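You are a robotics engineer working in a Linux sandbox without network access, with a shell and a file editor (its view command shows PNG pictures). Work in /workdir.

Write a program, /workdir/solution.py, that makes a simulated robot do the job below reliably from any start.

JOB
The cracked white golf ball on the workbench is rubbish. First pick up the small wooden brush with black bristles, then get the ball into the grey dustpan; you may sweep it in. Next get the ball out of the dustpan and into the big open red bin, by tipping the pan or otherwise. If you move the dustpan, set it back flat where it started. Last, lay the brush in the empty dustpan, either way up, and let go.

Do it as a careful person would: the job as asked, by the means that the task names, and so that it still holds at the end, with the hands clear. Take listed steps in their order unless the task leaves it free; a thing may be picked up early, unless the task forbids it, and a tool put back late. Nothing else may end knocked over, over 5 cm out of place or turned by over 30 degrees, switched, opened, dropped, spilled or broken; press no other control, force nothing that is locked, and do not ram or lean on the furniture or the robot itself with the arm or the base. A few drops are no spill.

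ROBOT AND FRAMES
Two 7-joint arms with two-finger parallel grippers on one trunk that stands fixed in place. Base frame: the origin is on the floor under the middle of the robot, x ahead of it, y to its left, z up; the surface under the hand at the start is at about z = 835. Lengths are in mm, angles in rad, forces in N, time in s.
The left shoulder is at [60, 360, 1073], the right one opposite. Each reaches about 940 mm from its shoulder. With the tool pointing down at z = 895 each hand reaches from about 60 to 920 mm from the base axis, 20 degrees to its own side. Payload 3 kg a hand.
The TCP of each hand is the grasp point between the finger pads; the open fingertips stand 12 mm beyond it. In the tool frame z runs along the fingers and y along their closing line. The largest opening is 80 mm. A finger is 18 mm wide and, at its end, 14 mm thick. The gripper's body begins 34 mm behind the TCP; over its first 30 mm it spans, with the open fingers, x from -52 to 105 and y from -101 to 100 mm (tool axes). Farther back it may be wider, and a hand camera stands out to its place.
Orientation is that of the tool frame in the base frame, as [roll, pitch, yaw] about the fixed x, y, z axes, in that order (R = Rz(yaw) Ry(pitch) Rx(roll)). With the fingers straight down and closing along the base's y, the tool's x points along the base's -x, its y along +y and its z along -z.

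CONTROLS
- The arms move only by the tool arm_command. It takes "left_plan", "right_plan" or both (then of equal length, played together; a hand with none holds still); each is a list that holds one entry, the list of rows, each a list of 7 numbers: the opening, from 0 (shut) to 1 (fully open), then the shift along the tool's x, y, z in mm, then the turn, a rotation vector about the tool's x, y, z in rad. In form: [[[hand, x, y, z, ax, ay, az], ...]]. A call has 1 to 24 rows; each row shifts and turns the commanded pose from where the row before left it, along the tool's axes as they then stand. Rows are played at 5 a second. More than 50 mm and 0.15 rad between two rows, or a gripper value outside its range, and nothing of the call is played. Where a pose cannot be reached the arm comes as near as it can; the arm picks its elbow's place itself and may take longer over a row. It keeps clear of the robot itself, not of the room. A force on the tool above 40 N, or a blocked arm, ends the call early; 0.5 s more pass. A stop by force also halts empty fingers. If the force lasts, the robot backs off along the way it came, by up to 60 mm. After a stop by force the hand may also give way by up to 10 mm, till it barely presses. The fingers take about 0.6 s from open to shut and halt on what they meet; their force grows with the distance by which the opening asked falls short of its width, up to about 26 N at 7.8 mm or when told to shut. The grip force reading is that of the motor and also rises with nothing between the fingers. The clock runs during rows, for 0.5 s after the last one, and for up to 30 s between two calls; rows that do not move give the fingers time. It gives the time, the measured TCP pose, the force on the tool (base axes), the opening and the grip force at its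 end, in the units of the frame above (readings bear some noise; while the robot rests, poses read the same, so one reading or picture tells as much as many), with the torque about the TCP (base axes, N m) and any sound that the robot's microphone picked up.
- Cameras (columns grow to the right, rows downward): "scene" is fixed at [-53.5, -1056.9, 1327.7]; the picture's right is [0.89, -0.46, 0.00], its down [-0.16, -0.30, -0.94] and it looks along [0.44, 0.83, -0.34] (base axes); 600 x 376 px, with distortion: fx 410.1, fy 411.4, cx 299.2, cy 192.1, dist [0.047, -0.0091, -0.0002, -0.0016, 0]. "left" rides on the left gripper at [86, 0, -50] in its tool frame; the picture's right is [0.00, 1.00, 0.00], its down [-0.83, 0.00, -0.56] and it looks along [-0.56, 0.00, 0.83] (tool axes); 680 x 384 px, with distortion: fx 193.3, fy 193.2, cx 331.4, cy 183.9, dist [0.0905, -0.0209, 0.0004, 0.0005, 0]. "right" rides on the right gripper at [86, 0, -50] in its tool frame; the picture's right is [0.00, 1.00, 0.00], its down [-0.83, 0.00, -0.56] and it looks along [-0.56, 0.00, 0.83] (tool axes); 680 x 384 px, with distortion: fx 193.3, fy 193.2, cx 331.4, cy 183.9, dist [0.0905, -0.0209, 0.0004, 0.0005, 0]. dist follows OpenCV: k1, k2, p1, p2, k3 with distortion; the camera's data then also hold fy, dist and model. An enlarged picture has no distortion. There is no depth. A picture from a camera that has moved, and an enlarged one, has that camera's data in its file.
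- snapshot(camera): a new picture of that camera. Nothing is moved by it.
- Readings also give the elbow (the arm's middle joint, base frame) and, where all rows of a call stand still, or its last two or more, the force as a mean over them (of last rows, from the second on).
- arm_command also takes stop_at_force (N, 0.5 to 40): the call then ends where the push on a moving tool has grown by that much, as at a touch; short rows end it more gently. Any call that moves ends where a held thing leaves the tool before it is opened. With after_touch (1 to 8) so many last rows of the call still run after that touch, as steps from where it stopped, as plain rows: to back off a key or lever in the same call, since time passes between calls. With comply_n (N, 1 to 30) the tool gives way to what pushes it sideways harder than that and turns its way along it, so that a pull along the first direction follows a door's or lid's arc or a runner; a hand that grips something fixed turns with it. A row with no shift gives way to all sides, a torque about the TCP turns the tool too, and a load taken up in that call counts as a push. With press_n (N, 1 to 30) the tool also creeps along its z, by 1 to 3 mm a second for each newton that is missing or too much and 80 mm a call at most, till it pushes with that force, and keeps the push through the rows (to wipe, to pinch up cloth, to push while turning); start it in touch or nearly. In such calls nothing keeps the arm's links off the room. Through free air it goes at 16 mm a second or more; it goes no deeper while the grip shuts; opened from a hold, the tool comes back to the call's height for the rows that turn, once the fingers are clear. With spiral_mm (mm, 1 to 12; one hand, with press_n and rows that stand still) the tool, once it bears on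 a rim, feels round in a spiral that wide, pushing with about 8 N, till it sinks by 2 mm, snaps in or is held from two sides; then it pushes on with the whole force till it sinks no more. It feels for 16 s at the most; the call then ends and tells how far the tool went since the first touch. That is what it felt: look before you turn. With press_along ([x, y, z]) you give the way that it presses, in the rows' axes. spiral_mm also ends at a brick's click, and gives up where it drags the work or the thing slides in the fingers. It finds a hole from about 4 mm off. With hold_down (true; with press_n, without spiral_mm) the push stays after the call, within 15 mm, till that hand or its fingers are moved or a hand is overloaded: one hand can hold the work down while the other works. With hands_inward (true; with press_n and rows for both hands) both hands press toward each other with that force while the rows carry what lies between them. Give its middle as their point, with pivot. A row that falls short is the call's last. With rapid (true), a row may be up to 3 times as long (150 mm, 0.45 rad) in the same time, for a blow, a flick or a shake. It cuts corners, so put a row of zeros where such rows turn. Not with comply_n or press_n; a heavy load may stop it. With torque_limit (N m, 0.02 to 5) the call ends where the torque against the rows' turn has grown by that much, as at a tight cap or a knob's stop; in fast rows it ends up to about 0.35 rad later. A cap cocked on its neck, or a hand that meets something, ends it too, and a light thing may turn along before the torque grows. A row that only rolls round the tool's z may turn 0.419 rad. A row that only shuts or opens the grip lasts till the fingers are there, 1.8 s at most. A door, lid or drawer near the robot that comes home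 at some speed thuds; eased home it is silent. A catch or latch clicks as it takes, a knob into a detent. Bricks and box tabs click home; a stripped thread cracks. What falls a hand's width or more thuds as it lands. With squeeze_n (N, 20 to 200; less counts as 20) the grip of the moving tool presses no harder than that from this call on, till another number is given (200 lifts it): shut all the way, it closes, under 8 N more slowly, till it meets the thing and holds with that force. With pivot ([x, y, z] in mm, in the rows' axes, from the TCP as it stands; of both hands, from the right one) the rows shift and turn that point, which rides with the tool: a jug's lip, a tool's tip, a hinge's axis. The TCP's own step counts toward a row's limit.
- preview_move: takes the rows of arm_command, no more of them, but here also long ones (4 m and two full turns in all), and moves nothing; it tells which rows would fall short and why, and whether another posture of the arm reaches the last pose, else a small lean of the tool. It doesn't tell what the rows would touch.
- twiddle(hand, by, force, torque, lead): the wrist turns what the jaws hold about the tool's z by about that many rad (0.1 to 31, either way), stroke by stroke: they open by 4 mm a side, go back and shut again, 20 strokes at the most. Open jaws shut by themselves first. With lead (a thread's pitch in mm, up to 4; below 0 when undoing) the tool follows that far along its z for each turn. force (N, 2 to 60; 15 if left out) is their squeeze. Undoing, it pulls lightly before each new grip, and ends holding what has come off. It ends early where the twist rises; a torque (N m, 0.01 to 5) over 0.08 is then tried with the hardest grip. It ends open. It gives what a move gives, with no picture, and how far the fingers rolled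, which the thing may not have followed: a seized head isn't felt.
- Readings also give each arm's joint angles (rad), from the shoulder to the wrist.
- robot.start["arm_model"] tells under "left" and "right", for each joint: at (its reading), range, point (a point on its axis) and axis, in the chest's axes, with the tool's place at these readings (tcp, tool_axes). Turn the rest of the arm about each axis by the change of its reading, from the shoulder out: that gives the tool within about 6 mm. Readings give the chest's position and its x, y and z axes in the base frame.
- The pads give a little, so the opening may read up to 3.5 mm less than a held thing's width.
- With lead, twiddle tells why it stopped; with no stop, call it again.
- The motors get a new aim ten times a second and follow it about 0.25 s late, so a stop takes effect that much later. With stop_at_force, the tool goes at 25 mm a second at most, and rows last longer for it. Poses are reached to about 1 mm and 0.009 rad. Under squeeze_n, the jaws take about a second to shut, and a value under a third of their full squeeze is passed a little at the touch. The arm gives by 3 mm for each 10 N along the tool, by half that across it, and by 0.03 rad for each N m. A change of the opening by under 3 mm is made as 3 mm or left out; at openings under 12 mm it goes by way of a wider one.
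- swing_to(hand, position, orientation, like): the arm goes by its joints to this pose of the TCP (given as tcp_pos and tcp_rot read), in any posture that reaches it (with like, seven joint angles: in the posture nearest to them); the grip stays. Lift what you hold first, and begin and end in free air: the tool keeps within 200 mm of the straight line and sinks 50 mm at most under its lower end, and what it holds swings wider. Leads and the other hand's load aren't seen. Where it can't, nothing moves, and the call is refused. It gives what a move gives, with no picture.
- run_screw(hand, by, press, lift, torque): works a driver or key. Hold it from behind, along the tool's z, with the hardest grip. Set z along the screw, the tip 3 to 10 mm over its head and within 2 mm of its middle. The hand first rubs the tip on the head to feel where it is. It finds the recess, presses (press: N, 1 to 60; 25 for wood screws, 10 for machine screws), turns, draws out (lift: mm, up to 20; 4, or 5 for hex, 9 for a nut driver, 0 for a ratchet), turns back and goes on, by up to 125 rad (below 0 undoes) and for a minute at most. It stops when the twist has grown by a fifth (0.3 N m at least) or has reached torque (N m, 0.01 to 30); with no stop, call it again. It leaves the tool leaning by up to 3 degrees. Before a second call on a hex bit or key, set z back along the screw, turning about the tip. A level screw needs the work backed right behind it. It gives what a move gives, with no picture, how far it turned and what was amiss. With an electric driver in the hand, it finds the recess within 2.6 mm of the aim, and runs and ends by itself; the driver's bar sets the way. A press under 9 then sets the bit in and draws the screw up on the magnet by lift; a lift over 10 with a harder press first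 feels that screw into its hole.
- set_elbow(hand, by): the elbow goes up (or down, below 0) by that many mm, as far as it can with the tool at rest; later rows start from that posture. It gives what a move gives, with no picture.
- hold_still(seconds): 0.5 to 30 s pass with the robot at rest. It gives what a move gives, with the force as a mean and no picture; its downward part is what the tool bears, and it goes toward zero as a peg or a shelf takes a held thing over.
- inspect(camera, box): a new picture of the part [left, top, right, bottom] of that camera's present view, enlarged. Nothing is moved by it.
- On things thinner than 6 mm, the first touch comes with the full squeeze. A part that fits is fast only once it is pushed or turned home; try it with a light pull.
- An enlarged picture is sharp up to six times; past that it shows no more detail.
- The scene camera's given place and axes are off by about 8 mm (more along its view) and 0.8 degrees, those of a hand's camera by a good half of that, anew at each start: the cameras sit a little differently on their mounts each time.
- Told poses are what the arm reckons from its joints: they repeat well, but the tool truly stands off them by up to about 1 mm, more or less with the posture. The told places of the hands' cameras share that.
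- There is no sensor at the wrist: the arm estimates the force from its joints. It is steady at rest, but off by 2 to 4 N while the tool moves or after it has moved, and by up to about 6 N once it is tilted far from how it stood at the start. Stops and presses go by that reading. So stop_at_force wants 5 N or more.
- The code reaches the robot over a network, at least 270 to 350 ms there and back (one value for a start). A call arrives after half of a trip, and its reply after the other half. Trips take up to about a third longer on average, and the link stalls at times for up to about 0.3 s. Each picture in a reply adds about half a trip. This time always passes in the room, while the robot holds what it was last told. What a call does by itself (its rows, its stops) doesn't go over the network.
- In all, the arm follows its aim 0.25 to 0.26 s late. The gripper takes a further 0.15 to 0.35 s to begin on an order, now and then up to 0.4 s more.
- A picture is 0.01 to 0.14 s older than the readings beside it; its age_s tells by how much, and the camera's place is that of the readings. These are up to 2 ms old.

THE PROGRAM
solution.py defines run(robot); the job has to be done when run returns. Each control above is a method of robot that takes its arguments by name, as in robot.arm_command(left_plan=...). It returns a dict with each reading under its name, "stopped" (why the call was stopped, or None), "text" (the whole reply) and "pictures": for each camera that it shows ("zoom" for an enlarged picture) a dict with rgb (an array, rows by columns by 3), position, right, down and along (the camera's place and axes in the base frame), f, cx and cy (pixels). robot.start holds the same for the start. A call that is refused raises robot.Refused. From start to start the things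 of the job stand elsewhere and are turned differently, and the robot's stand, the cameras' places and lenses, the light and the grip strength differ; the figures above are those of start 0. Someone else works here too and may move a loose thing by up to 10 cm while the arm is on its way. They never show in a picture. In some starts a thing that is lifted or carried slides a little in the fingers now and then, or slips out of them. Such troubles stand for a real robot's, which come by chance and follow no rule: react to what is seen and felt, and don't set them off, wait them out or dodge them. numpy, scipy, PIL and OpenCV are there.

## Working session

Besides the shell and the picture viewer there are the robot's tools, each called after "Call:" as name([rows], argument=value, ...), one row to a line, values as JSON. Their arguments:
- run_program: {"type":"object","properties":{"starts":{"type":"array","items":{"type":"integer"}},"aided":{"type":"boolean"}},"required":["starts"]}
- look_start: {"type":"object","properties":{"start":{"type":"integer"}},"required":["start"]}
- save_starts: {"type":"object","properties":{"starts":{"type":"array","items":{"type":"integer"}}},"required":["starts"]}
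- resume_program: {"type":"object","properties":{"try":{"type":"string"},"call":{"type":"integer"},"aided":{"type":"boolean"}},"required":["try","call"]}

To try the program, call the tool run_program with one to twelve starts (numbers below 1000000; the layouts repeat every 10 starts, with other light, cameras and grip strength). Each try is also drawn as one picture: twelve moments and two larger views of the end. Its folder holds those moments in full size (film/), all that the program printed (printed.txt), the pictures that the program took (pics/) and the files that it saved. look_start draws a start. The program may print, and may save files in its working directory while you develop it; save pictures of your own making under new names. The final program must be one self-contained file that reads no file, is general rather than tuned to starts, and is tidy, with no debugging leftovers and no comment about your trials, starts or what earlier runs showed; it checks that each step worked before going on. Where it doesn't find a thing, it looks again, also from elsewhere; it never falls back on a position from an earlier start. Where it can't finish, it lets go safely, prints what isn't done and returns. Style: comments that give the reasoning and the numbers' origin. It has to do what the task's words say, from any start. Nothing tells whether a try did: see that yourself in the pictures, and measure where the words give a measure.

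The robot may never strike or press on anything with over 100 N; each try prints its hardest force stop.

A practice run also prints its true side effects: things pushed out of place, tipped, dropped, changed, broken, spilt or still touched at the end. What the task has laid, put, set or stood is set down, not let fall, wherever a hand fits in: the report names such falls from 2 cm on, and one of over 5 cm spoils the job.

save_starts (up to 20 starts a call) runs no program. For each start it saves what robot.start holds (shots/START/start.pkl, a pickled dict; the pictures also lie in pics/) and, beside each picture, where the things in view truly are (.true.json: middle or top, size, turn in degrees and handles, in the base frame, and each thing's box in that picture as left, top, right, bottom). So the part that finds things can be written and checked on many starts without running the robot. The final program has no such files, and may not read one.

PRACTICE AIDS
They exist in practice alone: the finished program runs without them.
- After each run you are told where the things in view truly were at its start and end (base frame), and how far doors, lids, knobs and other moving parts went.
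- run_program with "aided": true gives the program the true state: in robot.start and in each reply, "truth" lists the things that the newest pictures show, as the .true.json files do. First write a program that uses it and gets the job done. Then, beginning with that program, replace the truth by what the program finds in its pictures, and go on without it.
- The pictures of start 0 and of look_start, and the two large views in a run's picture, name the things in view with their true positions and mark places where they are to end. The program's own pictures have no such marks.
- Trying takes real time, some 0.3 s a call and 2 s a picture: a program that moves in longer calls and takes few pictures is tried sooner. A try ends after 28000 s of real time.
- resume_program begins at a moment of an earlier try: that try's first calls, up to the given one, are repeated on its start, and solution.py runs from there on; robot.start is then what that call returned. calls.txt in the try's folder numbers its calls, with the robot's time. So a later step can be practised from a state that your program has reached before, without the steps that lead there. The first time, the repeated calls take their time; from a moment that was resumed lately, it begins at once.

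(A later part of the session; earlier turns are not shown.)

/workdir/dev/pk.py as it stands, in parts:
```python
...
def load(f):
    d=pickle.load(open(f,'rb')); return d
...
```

Call:
run_program(starts=[110,111,112,113,114,115,116,117,118,119])

```text
start 110: the program ran to its end; ended at 225 s after 98 calls; force stops 0; side effects: none; picture: runs/027_start110/film.png
truly, at the start (base frame, mm): shoe brush middle [365.0, -611.0, 854.0], turned -61.0 degrees; cracked golf ball middle [558.0, 28.0, 856.0], turned -101.0 degrees; dustpan top [500.0, -180.0, 840.0], turned 0.0 degrees; red bin middle [405.0, 377.0, 913.0], turned 2.0 degrees; sponge middle [625.0, 120.0, 851.0]; tester lever middle [894.0, 80.0, 1089.0], turned to -0.0 degrees (shut 0.0, open 88.0); used-ball tray middle [665.0, 300.0, 849.0], turned -90.0 degrees; used golf ball middle [690.0, 320.0, 860.0], turned -20.0 degrees
truly, at the end (base frame, mm): shoe brush middle [511.0, -182.0, 858.0], turned 90.0 degrees; cracked golf ball middle [433.0, 384.0, 862.0], turned -144.0 degrees; dustpan top [500.0, -180.0, 840.0], turned 0.0 degrees; red bin middle [405.0, 377.0, 913.0], turned 2.0 degrees; dustpan middle [462.0, -180.0, 867.0], turned 0.0 degrees; used golf ball middle [643.0, 354.0, 860.0], turned -90.0 degrees
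truly, parts that move: tester lever turns from 0 (shut) to 88 (open) degrees: -0 at the start, -0 to -0 on the way, -0 at the end; ball washer lid turns from 0 (shut) to 105 (open) degrees: -0 at the start, -0 to -0 on the way, -0 at the end; ball washer crank turns from 0 (shut) to 360 (open) degrees: -0 at the start, -0 to -0 on the way, -0 at the end; bench scale tare button slides from 0 (shut) to 2 (open) mm: -0 at the start, -0 to -0 on the way, -0 at the end; top right drawer slides from 0 (shut) to 400 (open) mm: 0 at the start, 0 to 0 on the way, 0 at the end; dryer dial turns from 0 (shut) to 180 (open) degrees: 0 at the start, 0 to 0 on the way, 0 at the end; second right drawer slides from 0 (shut) to 400 (open) mm: 0 at the start, 0 to 0 on the way, 0 at the end; top left drawer slides from 0 (shut) to 400 (open) mm: 0 at the start, 0 to 0 on the way, 0 at the end
The job is done.

start 111: the program ran to its end; ended at 217 s after 98 calls; force stops 0; side effects: none; picture: runs/027_start111/film.png
truly, at the start (base frame, mm): shoe brush middle [336.0, -625.0, 854.0], turned -33.0 degrees; cracked golf ball middle [349.0, 47.0, 856.0], turned -67.0 degrees; dustpan top [450.0, -230.0, 840.0], turned 0.0 degrees; red bin middle [410.0, 351.0, 913.0], turned 0.0 degrees; tester lever middle [844.0, 30.0, 1089.0], turned to -0.0 degrees (shut 0.0, open 88.0); sponge middle [575.0, 70.0, 851.0]; dustpan middle [412.0, -230.0, 867.0], turned 0.0 degrees
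truly, at the end (base frame, mm): shoe brush middle [462.0, -230.0, 858.0], turned 90.0 degrees; cracked golf ball middle [437.0, 359.0, 862.0], turned 23.0 degrees; dustpan top [450.0, -230.0, 840.0], turned 0.0 degrees; red bin middle [410.0, 351.0, 913.0], turned 0.0 degrees; dustpan middle [412.0, -230.0, 867.0], turned 0.0 degrees; used golf ball middle [593.0, 304.0, 860.0], turned -90.0 degrees; used golf ball middle [640.0, 270.0, 860.0], turned -20.0 degrees; used-ball tray middle [615.0, 250.0, 849.0], turned -90.0 degrees; ball washer lid middle [705.0, 470.0, 923.0], turned to -0.0 degrees (shut 0.0, open 105.0)
truly, parts that move: tester lever turns from 0 (shut) to 88 (open) degrees: -0 at the start, -0 to -0 on the way, -0 at the end; ball washer lid turns from 0 (shut) to 105 (open) degrees: -0 at the start, -0 to -0 on the way, -0 at the end; ball washer crank turns from 0 (shut) to 360 (open) degrees: -0 at the start, -0 to -0 on the way, -0 at the end; bench scale tare button slides from 0 (shut) to 2 (open) mm: -0 at the start, -0 to -0 on the way, -0 at the end; top right drawer slides from 0 (shut) to 400 (open) mm: 0 at the start, 0 to 0 on the way, 0 at the end; second right drawer slides from 0 (shut) to 400 (open) mm: 0 at the start, 0 to 0 on the way, 0 at the end; top left drawer slides from 0 (shut) to 400 (open) mm: 0 at the start, 0 to 0 on the way, 0 at the end
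The job is done.

start 112: the program ran to its end; ended at 247 s after 114 calls; force stops 0; side effects: none; picture: runs/027_start112/film.png
truly, at the start (base frame, mm): shoe brush middle [481.0, -533.0, 854.0], turned -76.0 degrees; cracked golf ball middle [525.0, 70.0, 856.0], turned -47.0 degrees; dustpan top [500.0, -180.0, 840.0], turned 0.0 degrees; red bin middle [396.0, 373.0, 913.0], turned 0.0 degrees; sponge middle [625.0, 120.0, 851.0]; used golf ball middle [643.0, 354.0, 860.0], turned -90.0 degrees; tester lever middle [894.0, 80.0, 1089.0], turned to -0.0 degrees (shut 0.0, open 88.0); used-ball tray middle [665.0, 300.0, 849.0], turned -90.0 degrees; used golf ball middle [690.0, 320.0, 860.0], turned -20.0 degrees
truly, at the end (base frame, mm): shoe brush middle [511.0, -180.0, 858.0], turned -90.0 degrees; cracked golf ball middle [426.0, 379.0, 862.0], turned -62.0 degrees; dustpan top [500.0, -180.0, 840.0], turned 0.0 degrees; red bin middle [396.0, 373.0, 913.0], turned 0.0 degrees; dustpan middle [462.0, -180.0, 867.0], turned 0.0 degrees; used golf ball middle [643.0, 354.0, 860.0], turned -90.0 degrees
truly, parts that move: tester lever turns from 0 (shut) to 88 (open) degrees: -0 at the start, -0 to -0 on the way, -0 at the end; ball washer lid turns from 0 (shut) to 105 (open) degrees: -0 at the start, -0 to -0 on the way, -0 at the end; ball washer crank turns from 0 (shut) to 360 (open) degrees: -0 at the start, -0 to -0 on the way, -0 at the end; bench scale tare button slides from 0 (shut) to 2 (open) mm: -0 at the start, -0 to -0 on the way, -0 at the end; top right drawer slides from 0 (shut) to 400 (open) mm: 0 at the start, 0 to 0 on the way, 0 at the end; dryer dial turns from 0 (shut) to 180 (open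) degrees: 0 at the start, 0 to 0 on the way, 0 at the end; second right drawer slides from 0 (shut) to 400 (open) mm: 0 at the start, 0 to 0 on the way, 0 at the end; top left drawer slides from 0 (shut) to 400 (open) mm: 0 at the start, 0 to 0 on the way, 0 at the end
Trouble: the brush slipped out of the right hand
The job is done.

start 113: the program ran to its end; ended at 220 s after 98 calls; force stops 0; side effects: none; picture: runs/027_start113/film.png
truly, at the start (base frame, mm): shoe brush middle [449.0, -582.0, 854.0], turned 34.0 degrees; cracked golf ball middle [608.0, 10.0, 856.0], turned 163.0 degrees; dustpan top [550.0, -180.0, 840.0], turned 0.0 degrees; red bin middle [498.0, 430.0, 913.0], turned 4.0 degrees; sponge middle [675.0, 120.0, 851.0]; dustpan middle [512.0, -180.0, 867.0], turned 0.0 degrees
truly, at the end (base frame, mm): shoe brush middle [563.0, -183.0, 858.0], turned 90.0 degrees; cracked golf ball middle [524.0, 439.0, 862.0], turned 137.0 degrees; dustpan top [550.0, -180.0, 840.0], turned 0.0 degrees; red bin middle [498.0, 430.0, 913.0], turned 4.0 degrees; dustpan middle [512.0, -180.0, 867.0], turned 0.0 degrees
truly, parts that move: ball washer lid turns from 0 (shut) to 105 (open) degrees: -0 at the start, -0 to -0 on the way, -0 at the end; ball washer crank turns from 0 (shut) to 360 (open) degrees: -0 at the start, -0 to -0 on the way, -0 at the end; bench scale tare button slides from 0 (shut) to 2 (open) mm: -0 at the start, -0 to -0 on the way, -0 at the end; top right drawer slides from 0 (shut) to 400 (open) mm: 0 at the start, 0 to 0 on the way, 0 at the end; dryer dial turns from 0 (shut) to 180 (open) degrees: 0 at the start, 0 to 0 on the way, 0 at the end; tester lever turns from 0 (shut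) to 88 (open) degrees: -0 at the start, -0 to -0 on the way, -0 at the end; top left drawer slides from 0 (shut) to 400 (open) mm: 0 at the start, 0 to 0 on the way, 0 at the end; second left drawer slides from 0 (shut) to 400 (open) mm: 0 at the start, 0 to 0 on the way, 0 at the end
The job is done.

start 114: the program ran to its end; ended at 218 s after 100 calls; force stops 0; side effects: none; picture: runs/027_start114/film.png
truly, at the start (base frame, mm): shoe brush middle [385.0, -400.0, 854.0], turned 167.0 degrees; cracked golf ball middle [388.0, 7.0, 856.0], turned 109.0 degrees; dustpan top [450.0, -180.0, 840.0], turned 0.0 degrees; red bin middle [352.0, 425.0, 913.0], turned 5.0 degrees; tester lever middle [844.0, 80.0, 1089.0], turned to -0.0 degrees (shut 0.0, open 88.0); sponge middle [575.0, 120.0, 851.0]; used golf ball middle [640.0, 320.0, 860.0], turned -20.0 degrees; used-ball tray middle [615.0, 300.0, 849.0], turned -90.0 degrees; used golf ball middle [593.0, 354.0, 860.0], turned -90.0 degrees; lid middle [950.0, 310.0, 1045.0], turned -90.0 degrees; leather wax tin middle [735.0, -40.0, 844.0], turned -90.0 degrees; spray bottle trigger middle [973.0, -55.0, 1060.0], turned to -0.0 degrees (shut 0.0, open 20.0); rubber stamp middle [720.0, -235.0, 873.0], turned -85.0 degrees
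truly, at the end (base frame, mm): shoe brush middle [462.0, -181.0, 858.0], turned -90.0 degrees; cracked golf ball middle [378.0, 435.0, 862.0], turned -156.0 degrees; dustpan top [450.0, -180.0, 840.0], turned 0.0 degrees; red bin middle [352.0, 425.0, 913.0], turned 5.0 degrees; used golf ball middle [593.0, 354.0, 860.0], turned -90.0 degrees; dustpan middle [412.0, -180.0, 867.0], turned 0.0 degrees; used golf ball middle [640.0, 320.0, 860.0], turned -20.0 degrees; used-ball tray middle [615.0, 300.0, 849.0], turned -90.0 degrees
truly, parts that move: tester lever turns from 0 (shut) to 88 (open) degrees: -0 at the start, -0 to -0 on the way, -0 at the end; spray bottle trigger turns from 0 (shut) to 20 (open) degrees: -0 at the start, -0 to -0 on the way, -0 at the end; ball washer lid turns from 0 (shut) to 105 (open) degrees: -0 at the start, -0 to -0 on the way, -0 at the end; ball washer crank turns from 0 (shut) to 360 (open) degrees: -0 at the start, -0 to -0 on the way, -0 at the end; bench scale tare button slides from 0 (shut) to 2 (open) mm: -0 at the start, -0 to -0 on the way, -0 at the end
The job is done.

start 115: the program ran to its end; ended at 230 s after 101 calls; force stops 0; side effects: none; picture: runs/027_start115/film.png
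truly, at the start (base frame, mm): shoe brush middle [490.0, -387.0, 854.0], turned 150.0 degrees; cracked golf ball middle [426.0, 76.0, 856.0], turned -106.0 degrees; dustpan top [488.0, -135.0, 840.0], turned -176.0 degrees; red bin middle [510.0, 401.0, 913.0], turned 0.0 degrees; sponge middle [675.0, 120.0, 851.0]; rubber stamp middle [820.0, -235.0, 873.0], turned -85.0 degrees; ink pad middle [840.0, -390.0, 843.0], turned -90.0 degrees; dustpan middle [526.0, -132.0, 867.0], turned -176.0 degrees; used golf ball middle [693.0, 354.0, 860.0], turned -90.0 degrees
truly, at the end (base frame, mm): shoe brush middle [475.0, -136.0, 858.0], turned -86.0 degrees; cracked golf ball middle [537.0, 407.0, 862.0], turned -27.0 degrees; dustpan top [488.0, -135.0, 840.0], turned -176.0 degrees; red bin middle [510.0, 401.0, 913.0], turned 0.0 degrees; dustpan middle [526.0, -132.0, 867.0], turned -176.0 degrees
truly, parts that move: ball washer lid turns from 0 (shut) to 105 (open) degrees: -0 at the start, -0 to -0 on the way, -0 at the end; ball washer crank turns from 0 (shut) to 360 (open) degrees: -0 at the start, -0 to -0 on the way, -0 at the end; bench scale tare button slides from 0 (shut) to 2 (open) mm: -0 at the start, -0 to -0 on the way, -0 at the end; right bench door turns from 0 (shut) to 100 (open) degrees: 0 at the start, 0 to 0 on the way, 0 at the end; top right drawer slides from 0 (shut) to 400 (open) mm: 0 at the start, 0 to 0 on the way, 0 at the end; top left drawer slides from 0 (shut) to 400 (open) mm: 0 at the start, 0 to 0 on the way, 0 at the end; left bench door turns from 0 (shut) to 100 (open) degrees: 0 at the start, 0 to 0 on the way, 0 at the end; second left drawer slides from 0 (shut) to 400 (open) mm: 0 at the start, 0 to 0 on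 the way, 0 at the end
The job is done.

start 116: the program ran to its end; ended at 216 s after 98 calls; force stops 0; side effects: none; picture: runs/027_start116/film.png
truly, at the start (base frame, mm): shoe brush middle [459.0, -519.0, 854.0], turned -53.0 degrees; cracked golf ball middle [480.0, 117.0, 856.0], turned -127.0 degrees; dustpan top [524.0, -171.0, 840.0], turned -36.0 degrees; red bin middle [425.0, 384.0, 913.0], turned -4.0 degrees; tester lever middle [894.0, 80.0, 1089.0], turned to -0.0 degrees (shut 0.0, open 88.0)
truly, at the end (base frame, mm): shoe brush middle [533.0, -179.0, 858.0], turned 54.0 degrees; cracked golf ball middle [451.0, 390.0, 862.0], turned -137.0 degrees; dustpan top [524.0, -171.0, 840.0], turned -36.0 degrees; red bin middle [425.0, 384.0, 913.0], turned -4.0 degrees; dustpan middle [493.0, -149.0, 867.0], turned -36.0 degrees; used golf ball middle [643.0, 354.0, 860.0], turned -90.0 degrees
truly, parts that move: tester lever turns from 0 (shut) to 88 (open) degrees: -0 at the start, -0 to -0 on the way, -0 at the end; ball washer lid turns from 0 (shut) to 105 (open) degrees: -0 at the start, -0 to -0 on the way, -0 at the end; ball washer crank turns from 0 (shut) to 360 (open) degrees: -0 at the start, -0 to -0 on the way, -0 at the end; bench scale tare button slides from 0 (shut) to 2 (open) mm: -0 at the start, -0 to -0 on the way, -0 at the end; top right drawer slides from 0 (shut) to 400 (open) mm: 0 at the start, 0 to 0 on the way, 0 at the end; second right drawer slides from 0 (shut) to 400 (open) mm: 0 at the start, 0 to 0 on the way, 0 at the end; top left drawer slides from 0 (shut) to 400 (open) mm: 0 at the start, 0 to 0 on the way, 0 at the end
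The job is done.

start 117: the program ran to its end; ended at 243 s after 111 calls; force stops 0; side effects: none; picture: runs/027_start117/film.png
truly, at the start (base frame, mm): shoe brush middle [474.0, -348.0, 854.0], turned 120.0 degrees; cracked golf ball middle [460.0, 160.0, 856.0], turned -150.0 degrees; dustpan top [500.0, -130.0, 840.0], turned 0.0 degrees; red bin middle [460.0, 451.0, 913.0], turned 0.0 degrees; dustpan middle [462.0, -130.0, 867.0], turned 0.0 degrees; sponge middle [625.0, 170.0, 851.0]; tester lever middle [894.0, 130.0, 1089.0], turned to -0.0 degrees (shut 0.0, open 88.0); used golf ball middle [643.0, 404.0, 860.0], turned -90.0 degrees; used golf ball middle [690.0, 370.0, 860.0], turned -20.0 degrees; used-ball tray middle [665.0, 350.0, 849.0], turned -90.0 degrees; rubber stamp middle [770.0, -185.0, 873.0], turned -85.0 degrees
truly, at the end (base frame, mm): shoe brush middle [512.0, -131.0, 858.0], turned 90.0 degrees; cracked golf ball middle [485.0, 454.0, 862.0], turned -75.0 degrees; dustpan top [500.0, -130.0, 840.0], turned 0.0 degrees; red bin middle [460.0, 451.0, 913.0], turned 0.0 degrees; dustpan middle [462.0, -130.0, 867.0], turned 0.0 degrees; used golf ball middle [643.0, 404.0, 860.0], turned -90.0 degrees
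truly, parts that move: tester lever turns from 0 (shut) to 88 (open) degrees: -0 at the start, -0 to -0 on the way, -0 at the end; ball washer lid turns from 0 (shut) to 105 (open) degrees: -0 at the start, -0 to -0 on the way, -0 at the end; ball washer crank turns from 0 (shut) to 360 (open) degrees: -0 at the start, -0 to -0 on the way, -0 at the end; bench scale tare button slides from 0 (shut) to 2 (open) mm: -0 at the start, -0 to -0 on the way, -0 at the end; right bench door turns from 0 (shut) to 100 (open) degrees: 0 at the start, 0 to 0 on the way, 0 at the end; top left drawer slides from 0 (shut) to 400 (open) mm: 0 at the start, 0 to 0 on the way, 0 at the end; second left drawer slides from 0 (shut) to 400 (open) mm: 0 at the start, 0 to 0 on the way, 0 at the end
Trouble: the brush slipped out of the right hand
The job is done.

start 118: the program ran to its end; ended at 219 s after 99 calls; force stops 0; side effects: none; picture: runs/027_start118/film.png
truly, at the start (base frame, mm): shoe brush middle [472.0, -576.0, 854.0], turned 158.0 degrees; cracked golf ball middle [515.0, 34.0, 856.0], turned 109.0 degrees; dustpan top [550.0, -130.0, 840.0], turned 0.0 degrees; red bin middle [463.0, 496.0, 913.0], turned 13.0 degrees; sponge middle [675.0, 170.0, 851.0]
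truly, at the end (base frame, mm): shoe brush middle [561.0, -131.0, 858.0], turned -90.0 degrees; cracked golf ball middle [490.0, 507.0, 862.0], turned -179.0 degrees; dustpan top [550.0, -130.0, 840.0], turned 0.0 degrees; red bin middle [463.0, 496.0, 913.0], turned 13.0 degrees
truly, parts that move: tester lever turns from 0 (shut) to 88 (open) degrees: -0 at the start, -0 to -0 on the way, -0 at the end; ball washer lid turns from 0 (shut) to 105 (open) degrees: -0 at the start, -0 to -0 on the way, -0 at the end; bench scale tare button slides from 0 (shut) to 2 (open) mm: -0 at the start, -0 to -0 on the way, -0 at the end; top right drawer slides from 0 (shut) to 400 (open) mm: 0 at the start, 0 to 0 on the way, 0 at the end; dryer dial turns from 0 (shut) to 180 (open) degrees: 0 at the start, 0 to 0 on the way, 0 at the end; left bench door turns from 0 (shut) to 100 (open) degrees: 0 at the start, 0 to 0 on the way, 0 at the end; top left drawer slides from 0 (shut) to 400 (open) mm: 0 at the start, 0 to 0 on the way, 0 at the end; ball washer crank turns from 0 (shut) to 360 (open) degrees: -0 at the start, -0 to -0 on the way, -0 at the end
The job is done.

start 119: the program ran to its end; ended at 354 s after 173 calls; force stops 0; side effects: none; picture: runs/027_start119/film.png
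truly, at the start (base frame, mm): shoe brush middle [443.0, -586.0, 854.0], turned 22.0 degrees; cracked golf ball middle [384.0, 106.0, 856.0], turned 72.0 degrees; dustpan top [497.0, -120.0, 840.0], turned 81.0 degrees; red bin middle [496.0, 426.0, 913.0], turned -11.0 degrees; bench scale tare button middle [674.0, -555.0, 854.0], slid to -0.0 (shut 0.0, open 2.0); bench scale middle [760.0, -500.0, 844.0], turned -90.0 degrees
truly, at the end (base frame, mm): shoe brush middle [498.0, -106.0, 858.0], turned -9.0 degrees; cracked golf ball middle [525.0, 429.0, 862.0], turned 127.0 degrees; dustpan top [497.0, -120.0, 840.0], turned 81.0 degrees; red bin middle [496.0, 426.0, 913.0], turned -11.0 degrees; dustpan middle [491.0, -157.0, 867.0], turned 81.0 degrees
truly, parts that move: bench scale tare button slides from 0 (shut) to 2 (open) mm: -0 at the start, -0 to -0 on the way, -0 at the end; tester lever turns from 0 (shut) to 88 (open) degrees: -0 at the start, -0 to -0 on the way, -0 at the end; ball washer lid turns from 0 (shut) to 105 (open) degrees: -0 at the start, -0 to -0 on the way, -0 at the end; top right drawer slides from 0 (shut) to 400 (open) mm: 0 at the start, 0 to 0 on the way, 0 at the end; dryer dial turns from 0 (shut) to 180 (open) degrees: 0 at the start, 0 to 0 on the way, 0 at the end; second right drawer slides from 0 (shut) to 400 (open) mm: 0 at the start, 0 to 0 on the way, 0 at the end; left bench door turns from 0 (shut) to 100 (open) degrees: 0 at the start, 0 to 0 on the way, 0 at the end; top left drawer slides from 0 (shut) to 400 (open) mm: 0 at the start, 0 to 0 on the way, 0 at the end
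Trouble: the brush slipped out of the right hand
Trouble: the brush slipped out of the right hand
Trouble: the brush slipped out of the right hand
Trouble: the brush slipped out of the right hand
Trouble: the brush slipped out of the right hand
The job is done.
```

View /workdir/runs/027_start119/film.png

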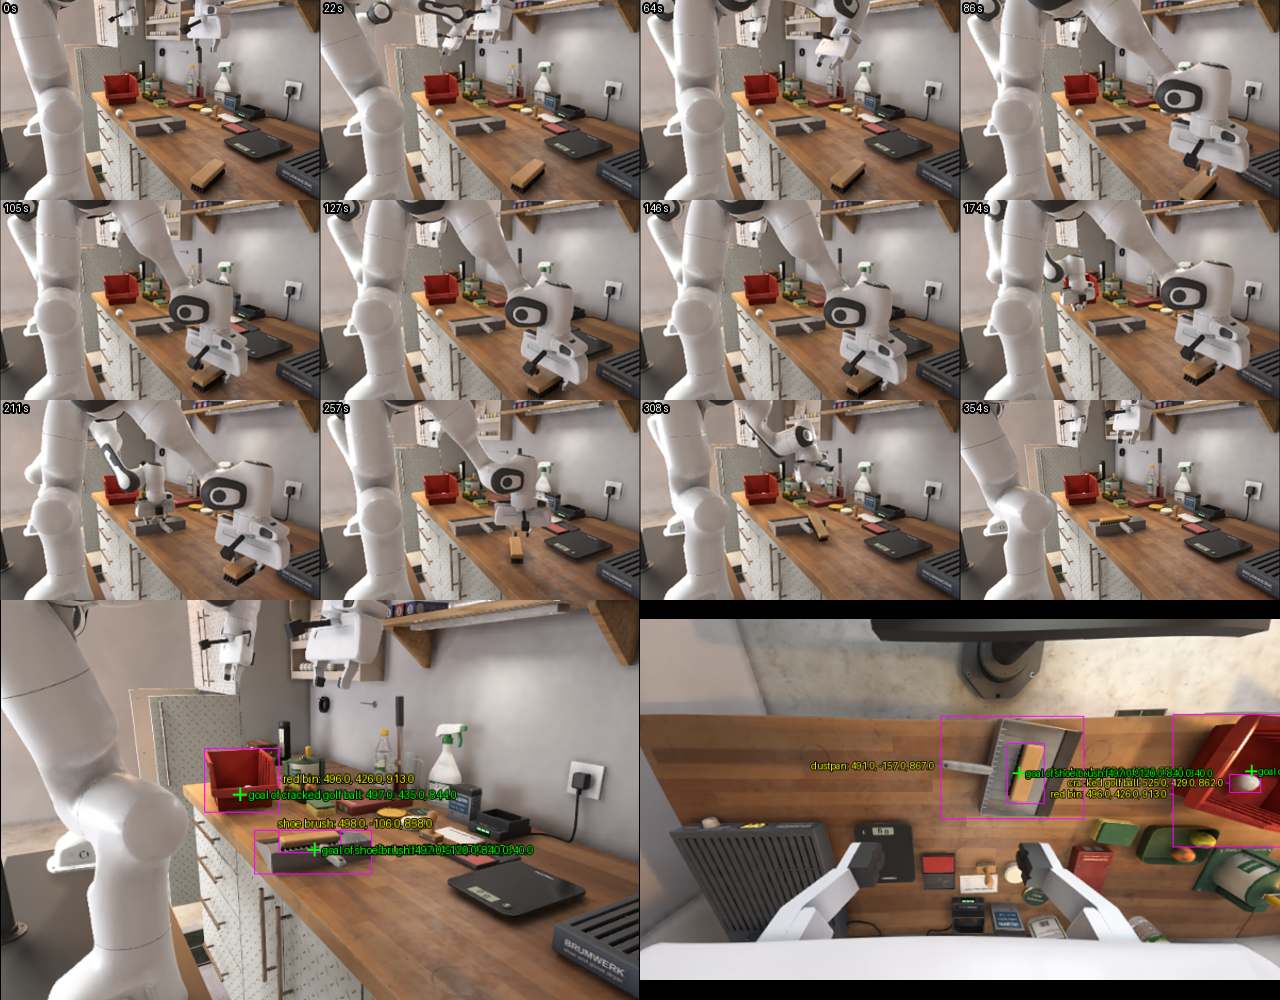

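Call:
run_program(starts=[4120,5231,6342,7453,8564,9675,10786,11897,12908,13019])

```text
start 4120: the program ran to its end; ended at 216 s after 98 calls; force stops 0; side effects: none; picture: runs/028_start4120/film.png
truly, at the start (base frame, mm): shoe brush middle [365.0, -611.0, 854.0], turned -61.0 degrees; cracked golf ball middle [558.0, 28.0, 856.0], turned -101.0 degrees; dustpan top [500.0, -180.0, 840.0], turned 0.0 degrees; red bin middle [405.0, 377.0, 913.0], turned 2.0 degrees; tester lever middle [894.0, 80.0, 1089.0], turned to -0.0 degrees (shut 0.0, open 88.0); dustpan middle [462.0, -180.0, 867.0], turned 0.0 degrees
truly, at the end (base frame, mm): shoe brush middle [511.0, -180.0, 858.0], turned 90.0 degrees; cracked golf ball middle [430.0, 384.0, 862.0], turned -128.0 degrees; dustpan top [500.0, -180.0, 840.0], turned 0.0 degrees; red bin middle [405.0, 377.0, 913.0], turned 2.0 degrees; dustpan middle [462.0, -180.0, 867.0], turned 0.0 degrees; used golf ball middle [643.0, 354.0, 860.0], turned -90.0 degrees
truly, parts that move: tester lever turns from 0 (shut) to 88 (open) degrees: -0 at the start, -0 to -0 on the way, -0 at the end; ball washer lid turns from 0 (shut) to 105 (open) degrees: -0 at the start, -0 to -0 on the way, -0 at the end; ball washer crank turns from 0 (shut) to 360 (open) degrees: -0 at the start, -0 to -0 on the way, -0 at the end; bench scale tare button slides from 0 (shut) to 2 (open) mm: -0 at the start, -0 to -0 on the way, -0 at the end; top right drawer slides from 0 (shut) to 400 (open) mm: 0 at the start, 0 to 0 on the way, 0 at the end; dryer dial turns from 0 (shut) to 180 (open) degrees: 0 at the start, 0 to 0 on the way, 0 at the end; second right drawer slides from 0 (shut) to 400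 (open) mm: 0 at the start, 0 to 0 on the way, 0 at the end
The job is done.

start 5231: the program ran to its end; ended at 248 s after 115 calls; force stops 0; side effects: none; picture: runs/028_start5231/film.png
truly, at the start (base frame, mm): shoe brush middle [336.0, -625.0, 854.0], turned -33.0 degrees; cracked golf ball middle [349.0, 47.0, 856.0], turned -67.0 degrees; dustpan top [450.0, -230.0, 840.0], turned 0.0 degrees; red bin middle [410.0, 351.0, 913.0], turned 0.0 degrees; tester lever middle [844.0, 30.0, 1089.0], turned to -0.0 degrees (shut 0.0, open 88.0); sponge middle [575.0, 70.0, 851.0]; ball sleeve middle [935.0, 95.0, 1440.0], turned 0.0 degrees; ball sleeve middle [935.0, 40.0, 1440.0], turned 0.0 degrees; ball sleeve middle [935.0, 150.0, 1440.0], turned 0.0 degrees; lid middle [950.0, 260.0, 1045.0], turned -90.0 degrees; used golf ball middle [640.0, 270.0, 860.0], turned -20.0 degrees; spray bottle trigger middle [973.0, -104.0, 1060.0], turned to -0.0 degrees (shut 0.0, open 20.0); used-ball tray middle [615.0, 250.0, 849.0], turned -90.0 degrees; leather wax tin middle [735.0, -90.0, 844.0], turned -90.0 degrees; used golf ball middle [593.0, 304.0, 860.0], turned -90.0 degrees; measuring jug middle [940.0, 120.0, 907.0], turned -70.0 degrees
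truly, at the end (base frame, mm): shoe brush middle [463.0, -233.0, 858.0], turned 90.0 degrees; cracked golf ball middle [438.0, 357.0, 862.0], turned 8.0 degrees; dustpan top [450.0, -230.0, 840.0], turned 0.0 degrees; red bin middle [410.0, 351.0, 913.0], turned 0.0 degrees; dustpan middle [412.0, -230.0, 867.0], turned 0.0 degrees; used golf ball middle [593.0, 304.0, 860.0], turned -90.0 degrees; used golf ball middle [640.0, 270.0, 860.0], turned -20.0 degrees; used-ball tray middle [615.0, 250.0, 849.0], turned -90.0 degrees; ball washer lid middle [705.0, 470.0, 923.0], turned to -0.0 degrees (shut 0.0, open 105.0)
truly, parts that move: tester lever turns from 0 (shut) to 88 (open) degrees: -0 at the start, -0 to -0 on the way, -0 at the end; spray bottle trigger turns from 0 (shut) to 20 (open) degrees: -0 at the start, -0 to -0 on the way, -0 at the end; ball washer lid turns from 0 (shut) to 105 (open) degrees: -0 at the start, -0 to -0 on the way, -0 at the end; ball washer crank turns from 0 (shut) to 360 (open) degrees: -0 at the start, -0 to -0 on the way, -0 at the end; top left drawer slides from 0 (shut) to 400 (open) mm: 0 at the start, 0 to 0 on the way, 0 at the end; bench scale tare button slides from 0 (shut) to 2 (open) mm: -0 at the start, -0 to -0 on the way, -0 at the end; top right drawer slides from 0 (shut) to 400 (open) mm: 0 at the start, 0 to 0 on the way, 0 at the end; left bench door turns from 0 (shut) to 100 (open) degrees: 0 at the start, 0 to 0 on the way, 0 at the end
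Trouble: the brush slipped out of the right hand
The job is done.

start 6342: the program ran to its end; ended at 281 s after 123 calls; force stops 0; side effects: none; picture: runs/028_start6342/film.png
truly, at the start (base frame, mm): shoe brush middle [481.0, -533.0, 854.0], turned -76.0 degrees; cracked golf ball middle [525.0, 70.0, 856.0], turned -47.0 degrees; dustpan top [500.0, -180.0, 840.0], turned 0.0 degrees; red bin middle [396.0, 373.0, 913.0], turned 0.0 degrees; sponge middle [625.0, 120.0, 851.0]
truly, at the end (base frame, mm): shoe brush middle [512.0, -181.0, 858.0], turned -90.0 degrees; cracked golf ball middle [422.0, 381.0, 862.0], turned -47.0 degrees; dustpan top [500.0, -180.0, 840.0], turned 0.0 degrees; red bin middle [396.0, 373.0, 913.0], turned 0.0 degrees; dustpan middle [462.0, -180.0, 867.0], turned 0.0 degrees; used golf ball middle [643.0, 354.0, 860.0], turned -90.0 degrees
truly, parts that move: tester lever turns from 0 (shut) to 88 (open) degrees: -0 at the start, -0 to -0 on the way, -0 at the end; ball washer lid turns from 0 (shut) to 105 (open) degrees: -0 at the start, -0 to -0 on the way, -0 at the end; ball washer crank turns from 0 (shut) to 360 (open) degrees: -0 at the start, -0 to -0 on the way, -0 at the end; bench scale tare button slides from 0 (shut) to 2 (open) mm: -0 at the start, -0 to -0 on the way, -0 at the end; top right drawer slides from 0 (shut) to 400 (open) mm: 0 at the start, 0 to 0 on the way, 0 at the end; second right drawer slides from 0 (shut) to 400 (open) mm: 0 at the start, 0 to 0 on the way, 0 at the end; top left drawer slides from 0 (shut) to 400 (open) mm: 0 at the start, 0 to 0 on the way, 0 at the end; second left drawer slides from 0 (shut) to 400 (open) mm: 0 at the start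, 0 to 0 on the way, 0 at the end
Trouble: the brush slipped out of the right hand
Trouble: lost sight of the brush
The job is done.

start 7453: the program ran to its end; ended at 298 s after 146 calls; force stops 0; side effects: none; picture: runs/028_start7453/film.png
truly, at the start (base frame, mm): shoe brush middle [449.0, -582.0, 854.0], turned 34.0 degrees; cracked golf ball middle [608.0, 10.0, 856.0], turned 163.0 degrees; dustpan top [550.0, -180.0, 840.0], turned 0.0 degrees; red bin middle [498.0, 430.0, 913.0], turned 4.0 degrees; tester lever middle [944.0, 80.0, 1089.0], turned to -0.0 degrees (shut 0.0, open 88.0); sponge middle [675.0, 120.0, 851.0]; dustpan middle [512.0, -180.0, 867.0], turned 0.0 degrees; used-ball tray middle [715.0, 300.0, 849.0], turned -90.0 degrees; used golf ball middle [740.0, 320.0, 860.0], turned -20.0 degrees
truly, at the end (base frame, mm): shoe brush middle [562.0, -182.0, 858.0], turned 90.0 degrees; cracked golf ball middle [525.0, 437.0, 862.0], turned 122.0 degrees; dustpan top [550.0, -180.0, 840.0], turned 0.0 degrees; red bin middle [498.0, 430.0, 913.0], turned 4.0 degrees; dustpan middle [512.0, -180.0, 867.0], turned 0.0 degrees
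truly, parts that move: tester lever turns from 0 (shut) to 88 (open) degrees: -0 at the start, -0 to -0 on the way, -0 at the end; ball washer lid turns from 0 (shut) to 105 (open) degrees: -0 at the start, -0 to -0 on the way, -0 at the end; ball washer crank turns from 0 (shut) to 360 (open) degrees: -0 at the start, -0 to -0 on the way, -0 at the end; bench scale tare button slides from 0 (shut) to 2 (open) mm: -0 at the start, -0 to -0 on the way, -0 at the end; top right drawer slides from 0 (shut) to 400 (open) mm: 0 at the start, 0 to 0 on the way, 0 at the end; dryer dial turns from 0 (shut) to 180 (open) degrees: 0 at the start, 0 to 0 on the way, 0 at the end; second right drawer slides from 0 (shut) to 400 (open) mm: 0 at the start, 0 to 0 on the way, 0 at the end; top left drawer slides from 0 (shut) to 400 (open) mm: 0 at the start, 0 to 0 on the way, 0 at the end
Trouble: the brush slipped out of the right hand
Trouble: the brush slipped out of the right hand
Trouble: the brush slipped out of the right hand
The job is done.

start 8564: the program ran to its end; ended at 220 s after 98 calls; force stops 0; side effects: none; picture: runs/028_start8564/film.png
truly, at the start (base frame, mm): shoe brush middle [385.0, -400.0, 854.0], turned 167.0 degrees; cracked golf ball middle [388.0, 7.0, 856.0], turned 109.0 degrees; dustpan top [450.0, -180.0, 840.0], turned 0.0 degrees; red bin middle [352.0, 425.0, 913.0], turned 5.0 degrees; dustpan middle [412.0, -180.0, 867.0], turned 0.0 degrees; tester lever middle [844.0, 80.0, 1089.0], turned to -0.0 degrees (shut 0.0, open 88.0); rubber stamp middle [720.0, -235.0, 873.0], turned -85.0 degrees
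truly, at the end (base frame, mm): shoe brush middle [463.0, -181.0, 858.0], turned -90.0 degrees; cracked golf ball middle [379.0, 434.0, 862.0], turned -156.0 degrees; dustpan top [450.0, -180.0, 840.0], turned 0.0 degrees; red bin middle [352.0, 425.0, 913.0], turned 5.0 degrees; used golf ball middle [593.0, 354.0, 860.0], turned -90.0 degrees; dustpan middle [412.0, -180.0, 867.0], turned 0.0 degrees; used golf ball middle [640.0, 320.0, 860.0], turned -20.0 degrees; used-ball tray middle [615.0, 300.0, 849.0], turned -90.0 degrees
truly, parts that move: tester lever turns from 0 (shut) to 88 (open) degrees: -0 at the start, -0 to -0 on the way, -0 at the end; ball washer lid turns from 0 (shut) to 105 (open) degrees: -0 at the start, -0 to -0 on the way, -0 at the end; ball washer crank turns from 0 (shut) to 360 (open) degrees: -0 at the start, -0 to -0 on the way, -0 at the end; bench scale tare button slides from 0 (shut) to 2 (open) mm: -0 at the start, -0 to -0 on the way, -0 at the end; right bench door turns from 0 (shut) to 100 (open) degrees: 0 at the start, 0 to 0 on the way, 0 at the end; left bench door turns from 0 (shut) to 100 (open) degrees: 0 at the start, 0 to 0 on the way, 0 at the end; top left drawer slides from 0 (shut) to 400 (open) mm: 0 at the start, 0 to 0 on the way, 0 at the end; second left drawer slides from 0 (shut) to 400 (open) mm: 0 at the start, 0 to 0 on the way, 0 at the end
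The job is done.

start 9675: the program ran to its end; ended at 219 s after 98 calls; force stops 0; side effects: none; picture: runs/028_start9675/film.png
truly, at the start (base frame, mm): shoe brush middle [490.0, -387.0, 854.0], turned 150.0 degrees; cracked golf ball middle [426.0, 76.0, 856.0], turned -106.0 degrees; dustpan top [488.0, -135.0, 840.0], turned -176.0 degrees; red bin middle [510.0, 401.0, 913.0], turned 0.0 degrees
truly, at the end (base frame, mm): shoe brush middle [474.0, -134.0, 858.0], turned -86.0 degrees; cracked golf ball middle [537.0, 407.0, 862.0], turned -26.0 degrees; dustpan top [488.0, -135.0, 840.0], turned -176.0 degrees; red bin middle [510.0, 401.0, 913.0], turned 0.0 degrees; dustpan middle [526.0, -132.0, 867.0], turned -176.0 degrees
truly, parts that move: ball washer lid turns from 0 (shut) to 105 (open) degrees: -0 at the start, -0 to -0 on the way, -0 at the end; ball washer crank turns from 0 (shut) to 360 (open) degrees: -0 at the start, -0 to -0 on the way, -0 at the end; bench scale tare button slides from 0 (shut) to 2 (open) mm: -0 at the start, -0 to -0 on the way, -0 at the end; right bench door turns from 0 (shut) to 100 (open) degrees: 0 at the start, 0 to 0 on the way, 0 at the end; top right drawer slides from 0 (shut) to 400 (open) mm: 0 at the start, 0 to 0 on the way, 0 at the end; top left drawer slides from 0 (shut) to 400 (open) mm: 0 at the start, 0 to 0 on the way, 0 at the end; left bench door turns from 0 (shut) to 100 (open) degrees: 0 at the start, 0 to 0 on the way, 0 at the end; second left drawer slides from 0 (shut) to 400 (open) mm: 0 at the start, 0 to 0 on the way, 0 at the end
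The job is done.

start 10786: the program ran to its end; ended at 216 s after 98 calls; force stops 0; side effects: none; picture: runs/028_start10786/film.png
truly, at the start (base frame, mm): shoe brush middle [459.0, -519.0, 854.0], turned -53.0 degrees; cracked golf ball middle [480.0, 117.0, 856.0], turned -127.0 degrees; dustpan top [524.0, -171.0, 840.0], turned -36.0 degrees; red bin middle [425.0, 384.0, 913.0], turned -4.0 degrees; dustpan middle [493.0, -149.0, 867.0], turned -36.0 degrees; tester lever middle [894.0, 80.0, 1089.0], turned to -0.0 degrees (shut 0.0, open 88.0); rubber stamp middle [770.0, -235.0, 873.0], turned -85.0 degrees
truly, at the end (base frame, mm): shoe brush middle [533.0, -179.0, 858.0], turned 53.0 degrees; cracked golf ball middle [453.0, 388.0, 862.0], turned -138.0 degrees; dustpan top [524.0, -171.0, 840.0], turned -36.0 degrees; red bin middle [425.0, 384.0, 913.0], turned -4.0 degrees; dustpan middle [493.0, -149.0, 867.0], turned -36.0 degrees; used golf ball middle [643.0, 354.0, 860.0], turned -90.0 degrees
truly, parts that move: tester lever turns from 0 (shut) to 88 (open) degrees: -0 at the start, -0 to -0 on the way, -0 at the end; ball washer lid turns from 0 (shut) to 105 (open) degrees: -0 at the start, -0 to -0 on the way, -0 at the end; ball washer crank turns from 0 (shut) to 360 (open) degrees: -0 at the start, -0 to -0 on the way, -0 at the end; bench scale tare button slides from 0 (shut) to 2 (open) mm: -0 at the start, -0 to -0 on the way, -0 at the end; top right drawer slides from 0 (shut) to 400 (open) mm: 0 at the start, 0 to 0 on the way, 0 at the end; second right drawer slides from 0 (shut) to 400 (open) mm: 0 at the start, 0 to 0 on the way, 0 at the end; top left drawer slides from 0 (shut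) to 400 (open) mm: 0 at the start, 0 to 0 on the way, 0 at the end; second left drawer slides from 0 (shut) to 400 (open) mm: 0 at the start, 0 to 0 on the way, 0 at the end
The job is done.

start 11897: the program ran to its end; ended at 223 s after 98 calls; force stops 0; side effects: none; picture: runs/028_start11897/film.png
truly, at the start (base frame, mm): shoe brush middle [474.0, -348.0, 854.0], turned 120.0 degrees; cracked golf ball middle [460.0, 160.0, 856.0], turned -150.0 degrees; dustpan top [500.0, -130.0, 840.0], turned 0.0 degrees; red bin middle [460.0, 451.0, 913.0], turned 0.0 degrees; dustpan middle [462.0, -130.0, 867.0], turned 0.0 degrees; rubber stamp middle [770.0, -185.0, 873.0], turned -85.0 degrees; ink pad middle [790.0, -340.0, 843.0], turned -90.0 degrees; wax pad middle [785.0, -90.0, 848.0], turned -90.0 degrees; used golf ball middle [643.0, 404.0, 860.0], turned -90.0 degrees
truly, at the end (base frame, mm): shoe brush middle [510.0, -131.0, 858.0], turned 89.0 degrees; cracked golf ball middle [487.0, 456.0, 862.0], turned -90.0 degrees; dustpan top [500.0, -130.0, 840.0], turned 0.0 degrees; red bin middle [460.0, 451.0, 913.0], turned 0.0 degrees; dustpan middle [462.0, -130.0, 867.0], turned 0.0 degrees; used golf ball middle [643.0, 404.0, 860.0], turned -90.0 degrees
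truly, parts that move: tester lever turns from 0 (shut) to 88 (open) degrees: -0 at the start, -0 to -0 on the way, -0 at the end; ball washer lid turns from 0 (shut) to 105 (open) degrees: -0 at the start, -0 to -0 on the way, -0 at the end; ball washer crank turns from 0 (shut) to 360 (open) degrees: -0 at the start, -0 to -0 on the way, -0 at the end; bench scale tare button slides from 0 (shut) to 2 (open) mm: -0 at the start, -0 to -0 on the way, -0 at the end; right bench door turns from 0 (shut) to 100 (open) degrees: 0 at the start, 0 to 0 on the way, 0 at the end; top right drawer slides from 0 (shut) to 400 (open) mm: 0 at the start, 0 to 0 on the way, 0 at the end; top left drawer slides from 0 (shut) to 400 (open) mm: 0 at the start, 0 to 0 on the way, 0 at the end; left bench door turns from 0 (shut) to 100 (open) degrees: 0 at the start, 0 to 0 on the way, 0 at the end
The job is done.

start 12908: the program ran to its end; ended at 210 s after 98 calls; force stops 0; side effects: none; picture: runs/028_start12908/film.png
truly, at the start (base frame, mm): shoe brush middle [472.0, -576.0, 854.0], turned 158.0 degrees; cracked golf ball middle [515.0, 34.0, 856.0], turned 109.0 degrees; dustpan top [550.0, -130.0, 840.0], turned 0.0 degrees; red bin middle [463.0, 496.0, 913.0], turned 13.0 degrees; tester lever middle [944.0, 130.0, 1089.0], turned to -0.0 degrees (shut 0.0, open 88.0)
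truly, at the end (base frame, mm): shoe brush middle [561.0, -130.0, 858.0], turned -90.0 degrees; cracked golf ball middle [491.0, 506.0, 862.0], turned -178.0 degrees; dustpan top [550.0, -130.0, 840.0], turned 0.0 degrees; red bin middle [463.0, 496.0, 913.0], turned 13.0 degrees; dustpan middle [512.0, -130.0, 867.0], turned 0.0 degrees
truly, parts that move: tester lever turns from 0 (shut) to 88 (open) degrees: -0 at the start, -0 to -0 on the way, -0 at the end; ball washer lid turns from 0 (shut) to 105 (open) degrees: -0 at the start, -0 to -0 on the way, -0 at the end; bench scale tare button slides from 0 (shut) to 2 (open) mm: -0 at the start, -0 to -0 on the way, -0 at the end; top right drawer slides from 0 (shut) to 400 (open) mm: 0 at the start, 0 to 0 on the way, 0 at the end; dryer dial turns from 0 (shut) to 180 (open) degrees: 0 at the start, 0 to 0 on the way, 0 at the end; top left drawer slides from 0 (shut) to 400 (open) mm: 0 at the start, 0 to 0 on the way, 0 at the end; ball washer crank turns from 0 (shut) to 360 (open) degrees: -0 at the start, -0 to -0 on the way, -0 at the end; second left drawer slides from 0 (shut) to 400 (open) mm: 0 at the start, 0 to 0 on the way, 0 at the end
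The job is done.

start 13019: the program ran to its end; ended at 214 s after 98 calls; force stops 0; side effects: none; picture: runs/028_start13019/film.png
truly, at the start (base frame, mm): shoe brush middle [443.0, -586.0, 854.0], turned 22.0 degrees; cracked golf ball middle [384.0, 106.0, 856.0], turned 72.0 degrees; dustpan top [497.0, -120.0, 840.0], turned 81.0 degrees; red bin middle [496.0, 426.0, 913.0], turned -11.0 degrees
truly, at the end (base frame, mm): shoe brush middle [497.0, -108.0, 858.0], turned -9.0 degrees; cracked golf ball middle [525.0, 427.0, 862.0], turned 127.0 degrees; dustpan top [497.0, -120.0, 840.0], turned 81.0 degrees; red bin middle [496.0, 426.0, 913.0], turned -11.0 degrees; dustpan middle [491.0, -157.0, 867.0], turned 81.0 degrees
truly, parts that move: tester lever turns from 0 (shut) to 88 (open) degrees: -0 at the start, -0 to -0 on the way, -0 at the end; ball washer lid turns from 0 (shut) to 105 (open) degrees: -0 at the start, -0 to -0 on the way, -0 at the end; bench scale tare button slides from 0 (shut) to 2 (open) mm: -0 at the start, -0 to -0 on the way, -0 at the end; top right drawer slides from 0 (shut) to 400 (open) mm: 0 at the start, 0 to 0 on the way, 0 at the end; dryer dial turns from 0 (shut) to 180 (open) degrees: 0 at the start, 0 to 0 on the way, 0 at the end; second right drawer slides from 0 (shut) to 400 (open) mm: 0 at the start, 0 to 0 on the way, 0 at the end; left bench door turns from 0 (shut) to 100 (open) degrees: 0 at the start, 0 to 0 on the way, 0 at the end; top left drawer slides from 0 (shut) to 400 (open) mm: 0 at the start, 0 to 0 on the way, 0 at the end
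The job is done.
```

```bash
cd /workdir && md5sum solution.py && sed -n '20,60p' runs/028_start6342/calls.txt | cut -c1-150; ls runs/028_start6342/pics | tr '\n' ' '; cat runs/028_start6342/printed.txt
```

```text
a7016b657c59cd8324be4bc2e3043f06  solution.py
20 31.1 s snapshot
21 34.1 s arm_command
22 34.4 s snapshot
23 61.6 s arm_command
24 66.7 s arm_command
25 67.0 s snapshot
26 69.5 s preview_move
27 71.2 s arm_command
28 71.6 s snapshot
29 73.6 s preview_move
30 74.8 s arm_command
31 75.1 s snapshot
32 80.8 s arm_command
33 83.0 s arm_command
34 84.6 s arm_command
35 86.1 s arm_command
36 87.4 s arm_command
37 90.2 s arm_command
38 90.6 s snapshot
39 93.1 s preview_move
40 94.8 s arm_command
41 95.1 s snapshot
42 97.7 s preview_move
43 98.9 s arm_command
44 99.3 s snapshot
45 104.4 s arm_command
46 106.5 s arm_command
47 108.1 s arm_command
48 108.5 s preview_move
49 114.3 s arm_command
50 116.8 s arm_command
51 117.1 s snapshot
52 120.1 s arm_command
53 123.8 s arm_command
54 125.4 s arm_command
55 127.2 s arm_command
56 128.9 s arm_command
57 129.2 s snapshot
58 129.9 s snapshot
59 131.3 s arm_command
60 132.6 s arm_command
000_left.json 000_left.png 000_right.json 000_right.png 000_scene.json 000_scene.png 004_left.json 004_left.png 007_left.json 007_left.png 009_left.json 009_left.png 012_left.json 012_left.png 014_left.json 014_left.png 017_right.json 017_right.png 019_right.json 019_right.png 022_right.json 022_right.png 024_right.json 024_right.png 027_right.json 027_right.png 032_right.json 032_right.png 035_right.json 035_right.png 039_right.json 039_right.png 048_left.json 048_left.png 052_left.json 052_left.png 056_left.json 056_left.png 065_left.json 065_left.png 072_left.json 072_left.png 073_left.json 073_left.png 077_left.json 077_left.png 080_left.json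 080_left.png 084_left.json 084_left.png 095_left.json 095_left.png 102_left.json 102_left.png 103_left.json 103_left.png 110_right.json 110_right.png 115_right.json 115_right.png 118_right.json 118_right.png 121_right.json 121_right.png 123_right.json 123_right.png 127_right.json 127_right.png 130_right.json 130_right.png 137_left.json 137_left.png 147_right.json 147_right.png 148_right.json 148_right.png Trouble: the brush slipped out of the right hand
Trouble: lost sight of the brush
The job is done.
```

View /workdir/runs/028_start6342/film.png

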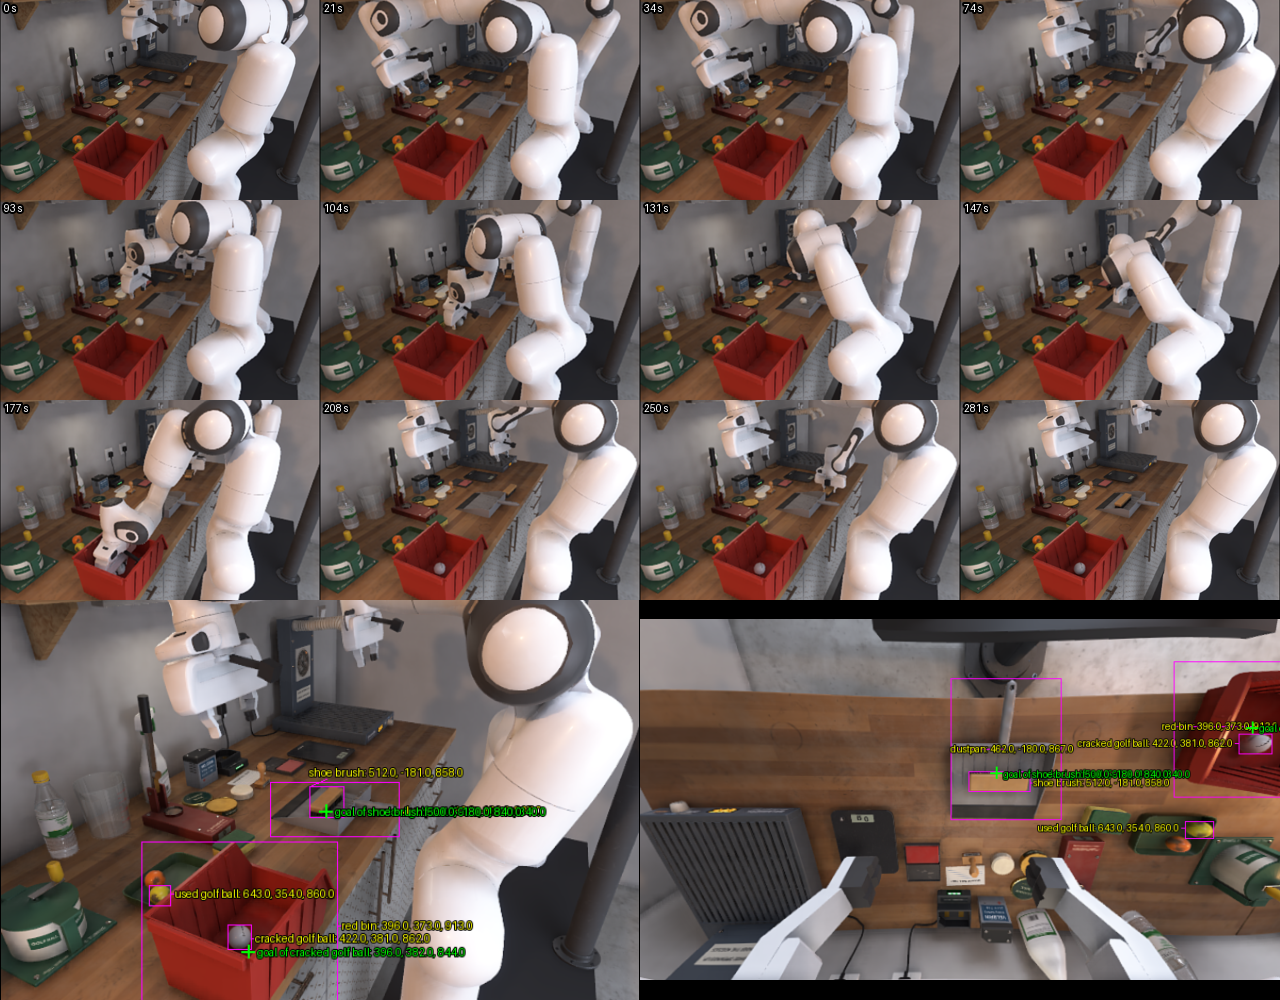

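```bash
cd /workdir && python - <<'EOF'
from PIL import Image, ImageDraw
import json
ns=[110,115,118,121,123,127]
W=Image.new("RGB",(1360,384*3))
for i,n in enumerate(ns):
    im=Image.open(f"runs/028_start6342/pics/{n:03d}_right.png").convert("RGB")
    j=json.load(open(f"runs/028_start6342/pics/{n:03d}_right.json"))
    ImageDraw.Draw(im).text((5,5),f"{n} {[round(x) for x in j['position']]}",fill=(255,255,0))
    W.paste(im,((i%2)*680,(i//2)*384))
W.save("/tmp/m6342.png")
EOF
```

```text
(no output)
```

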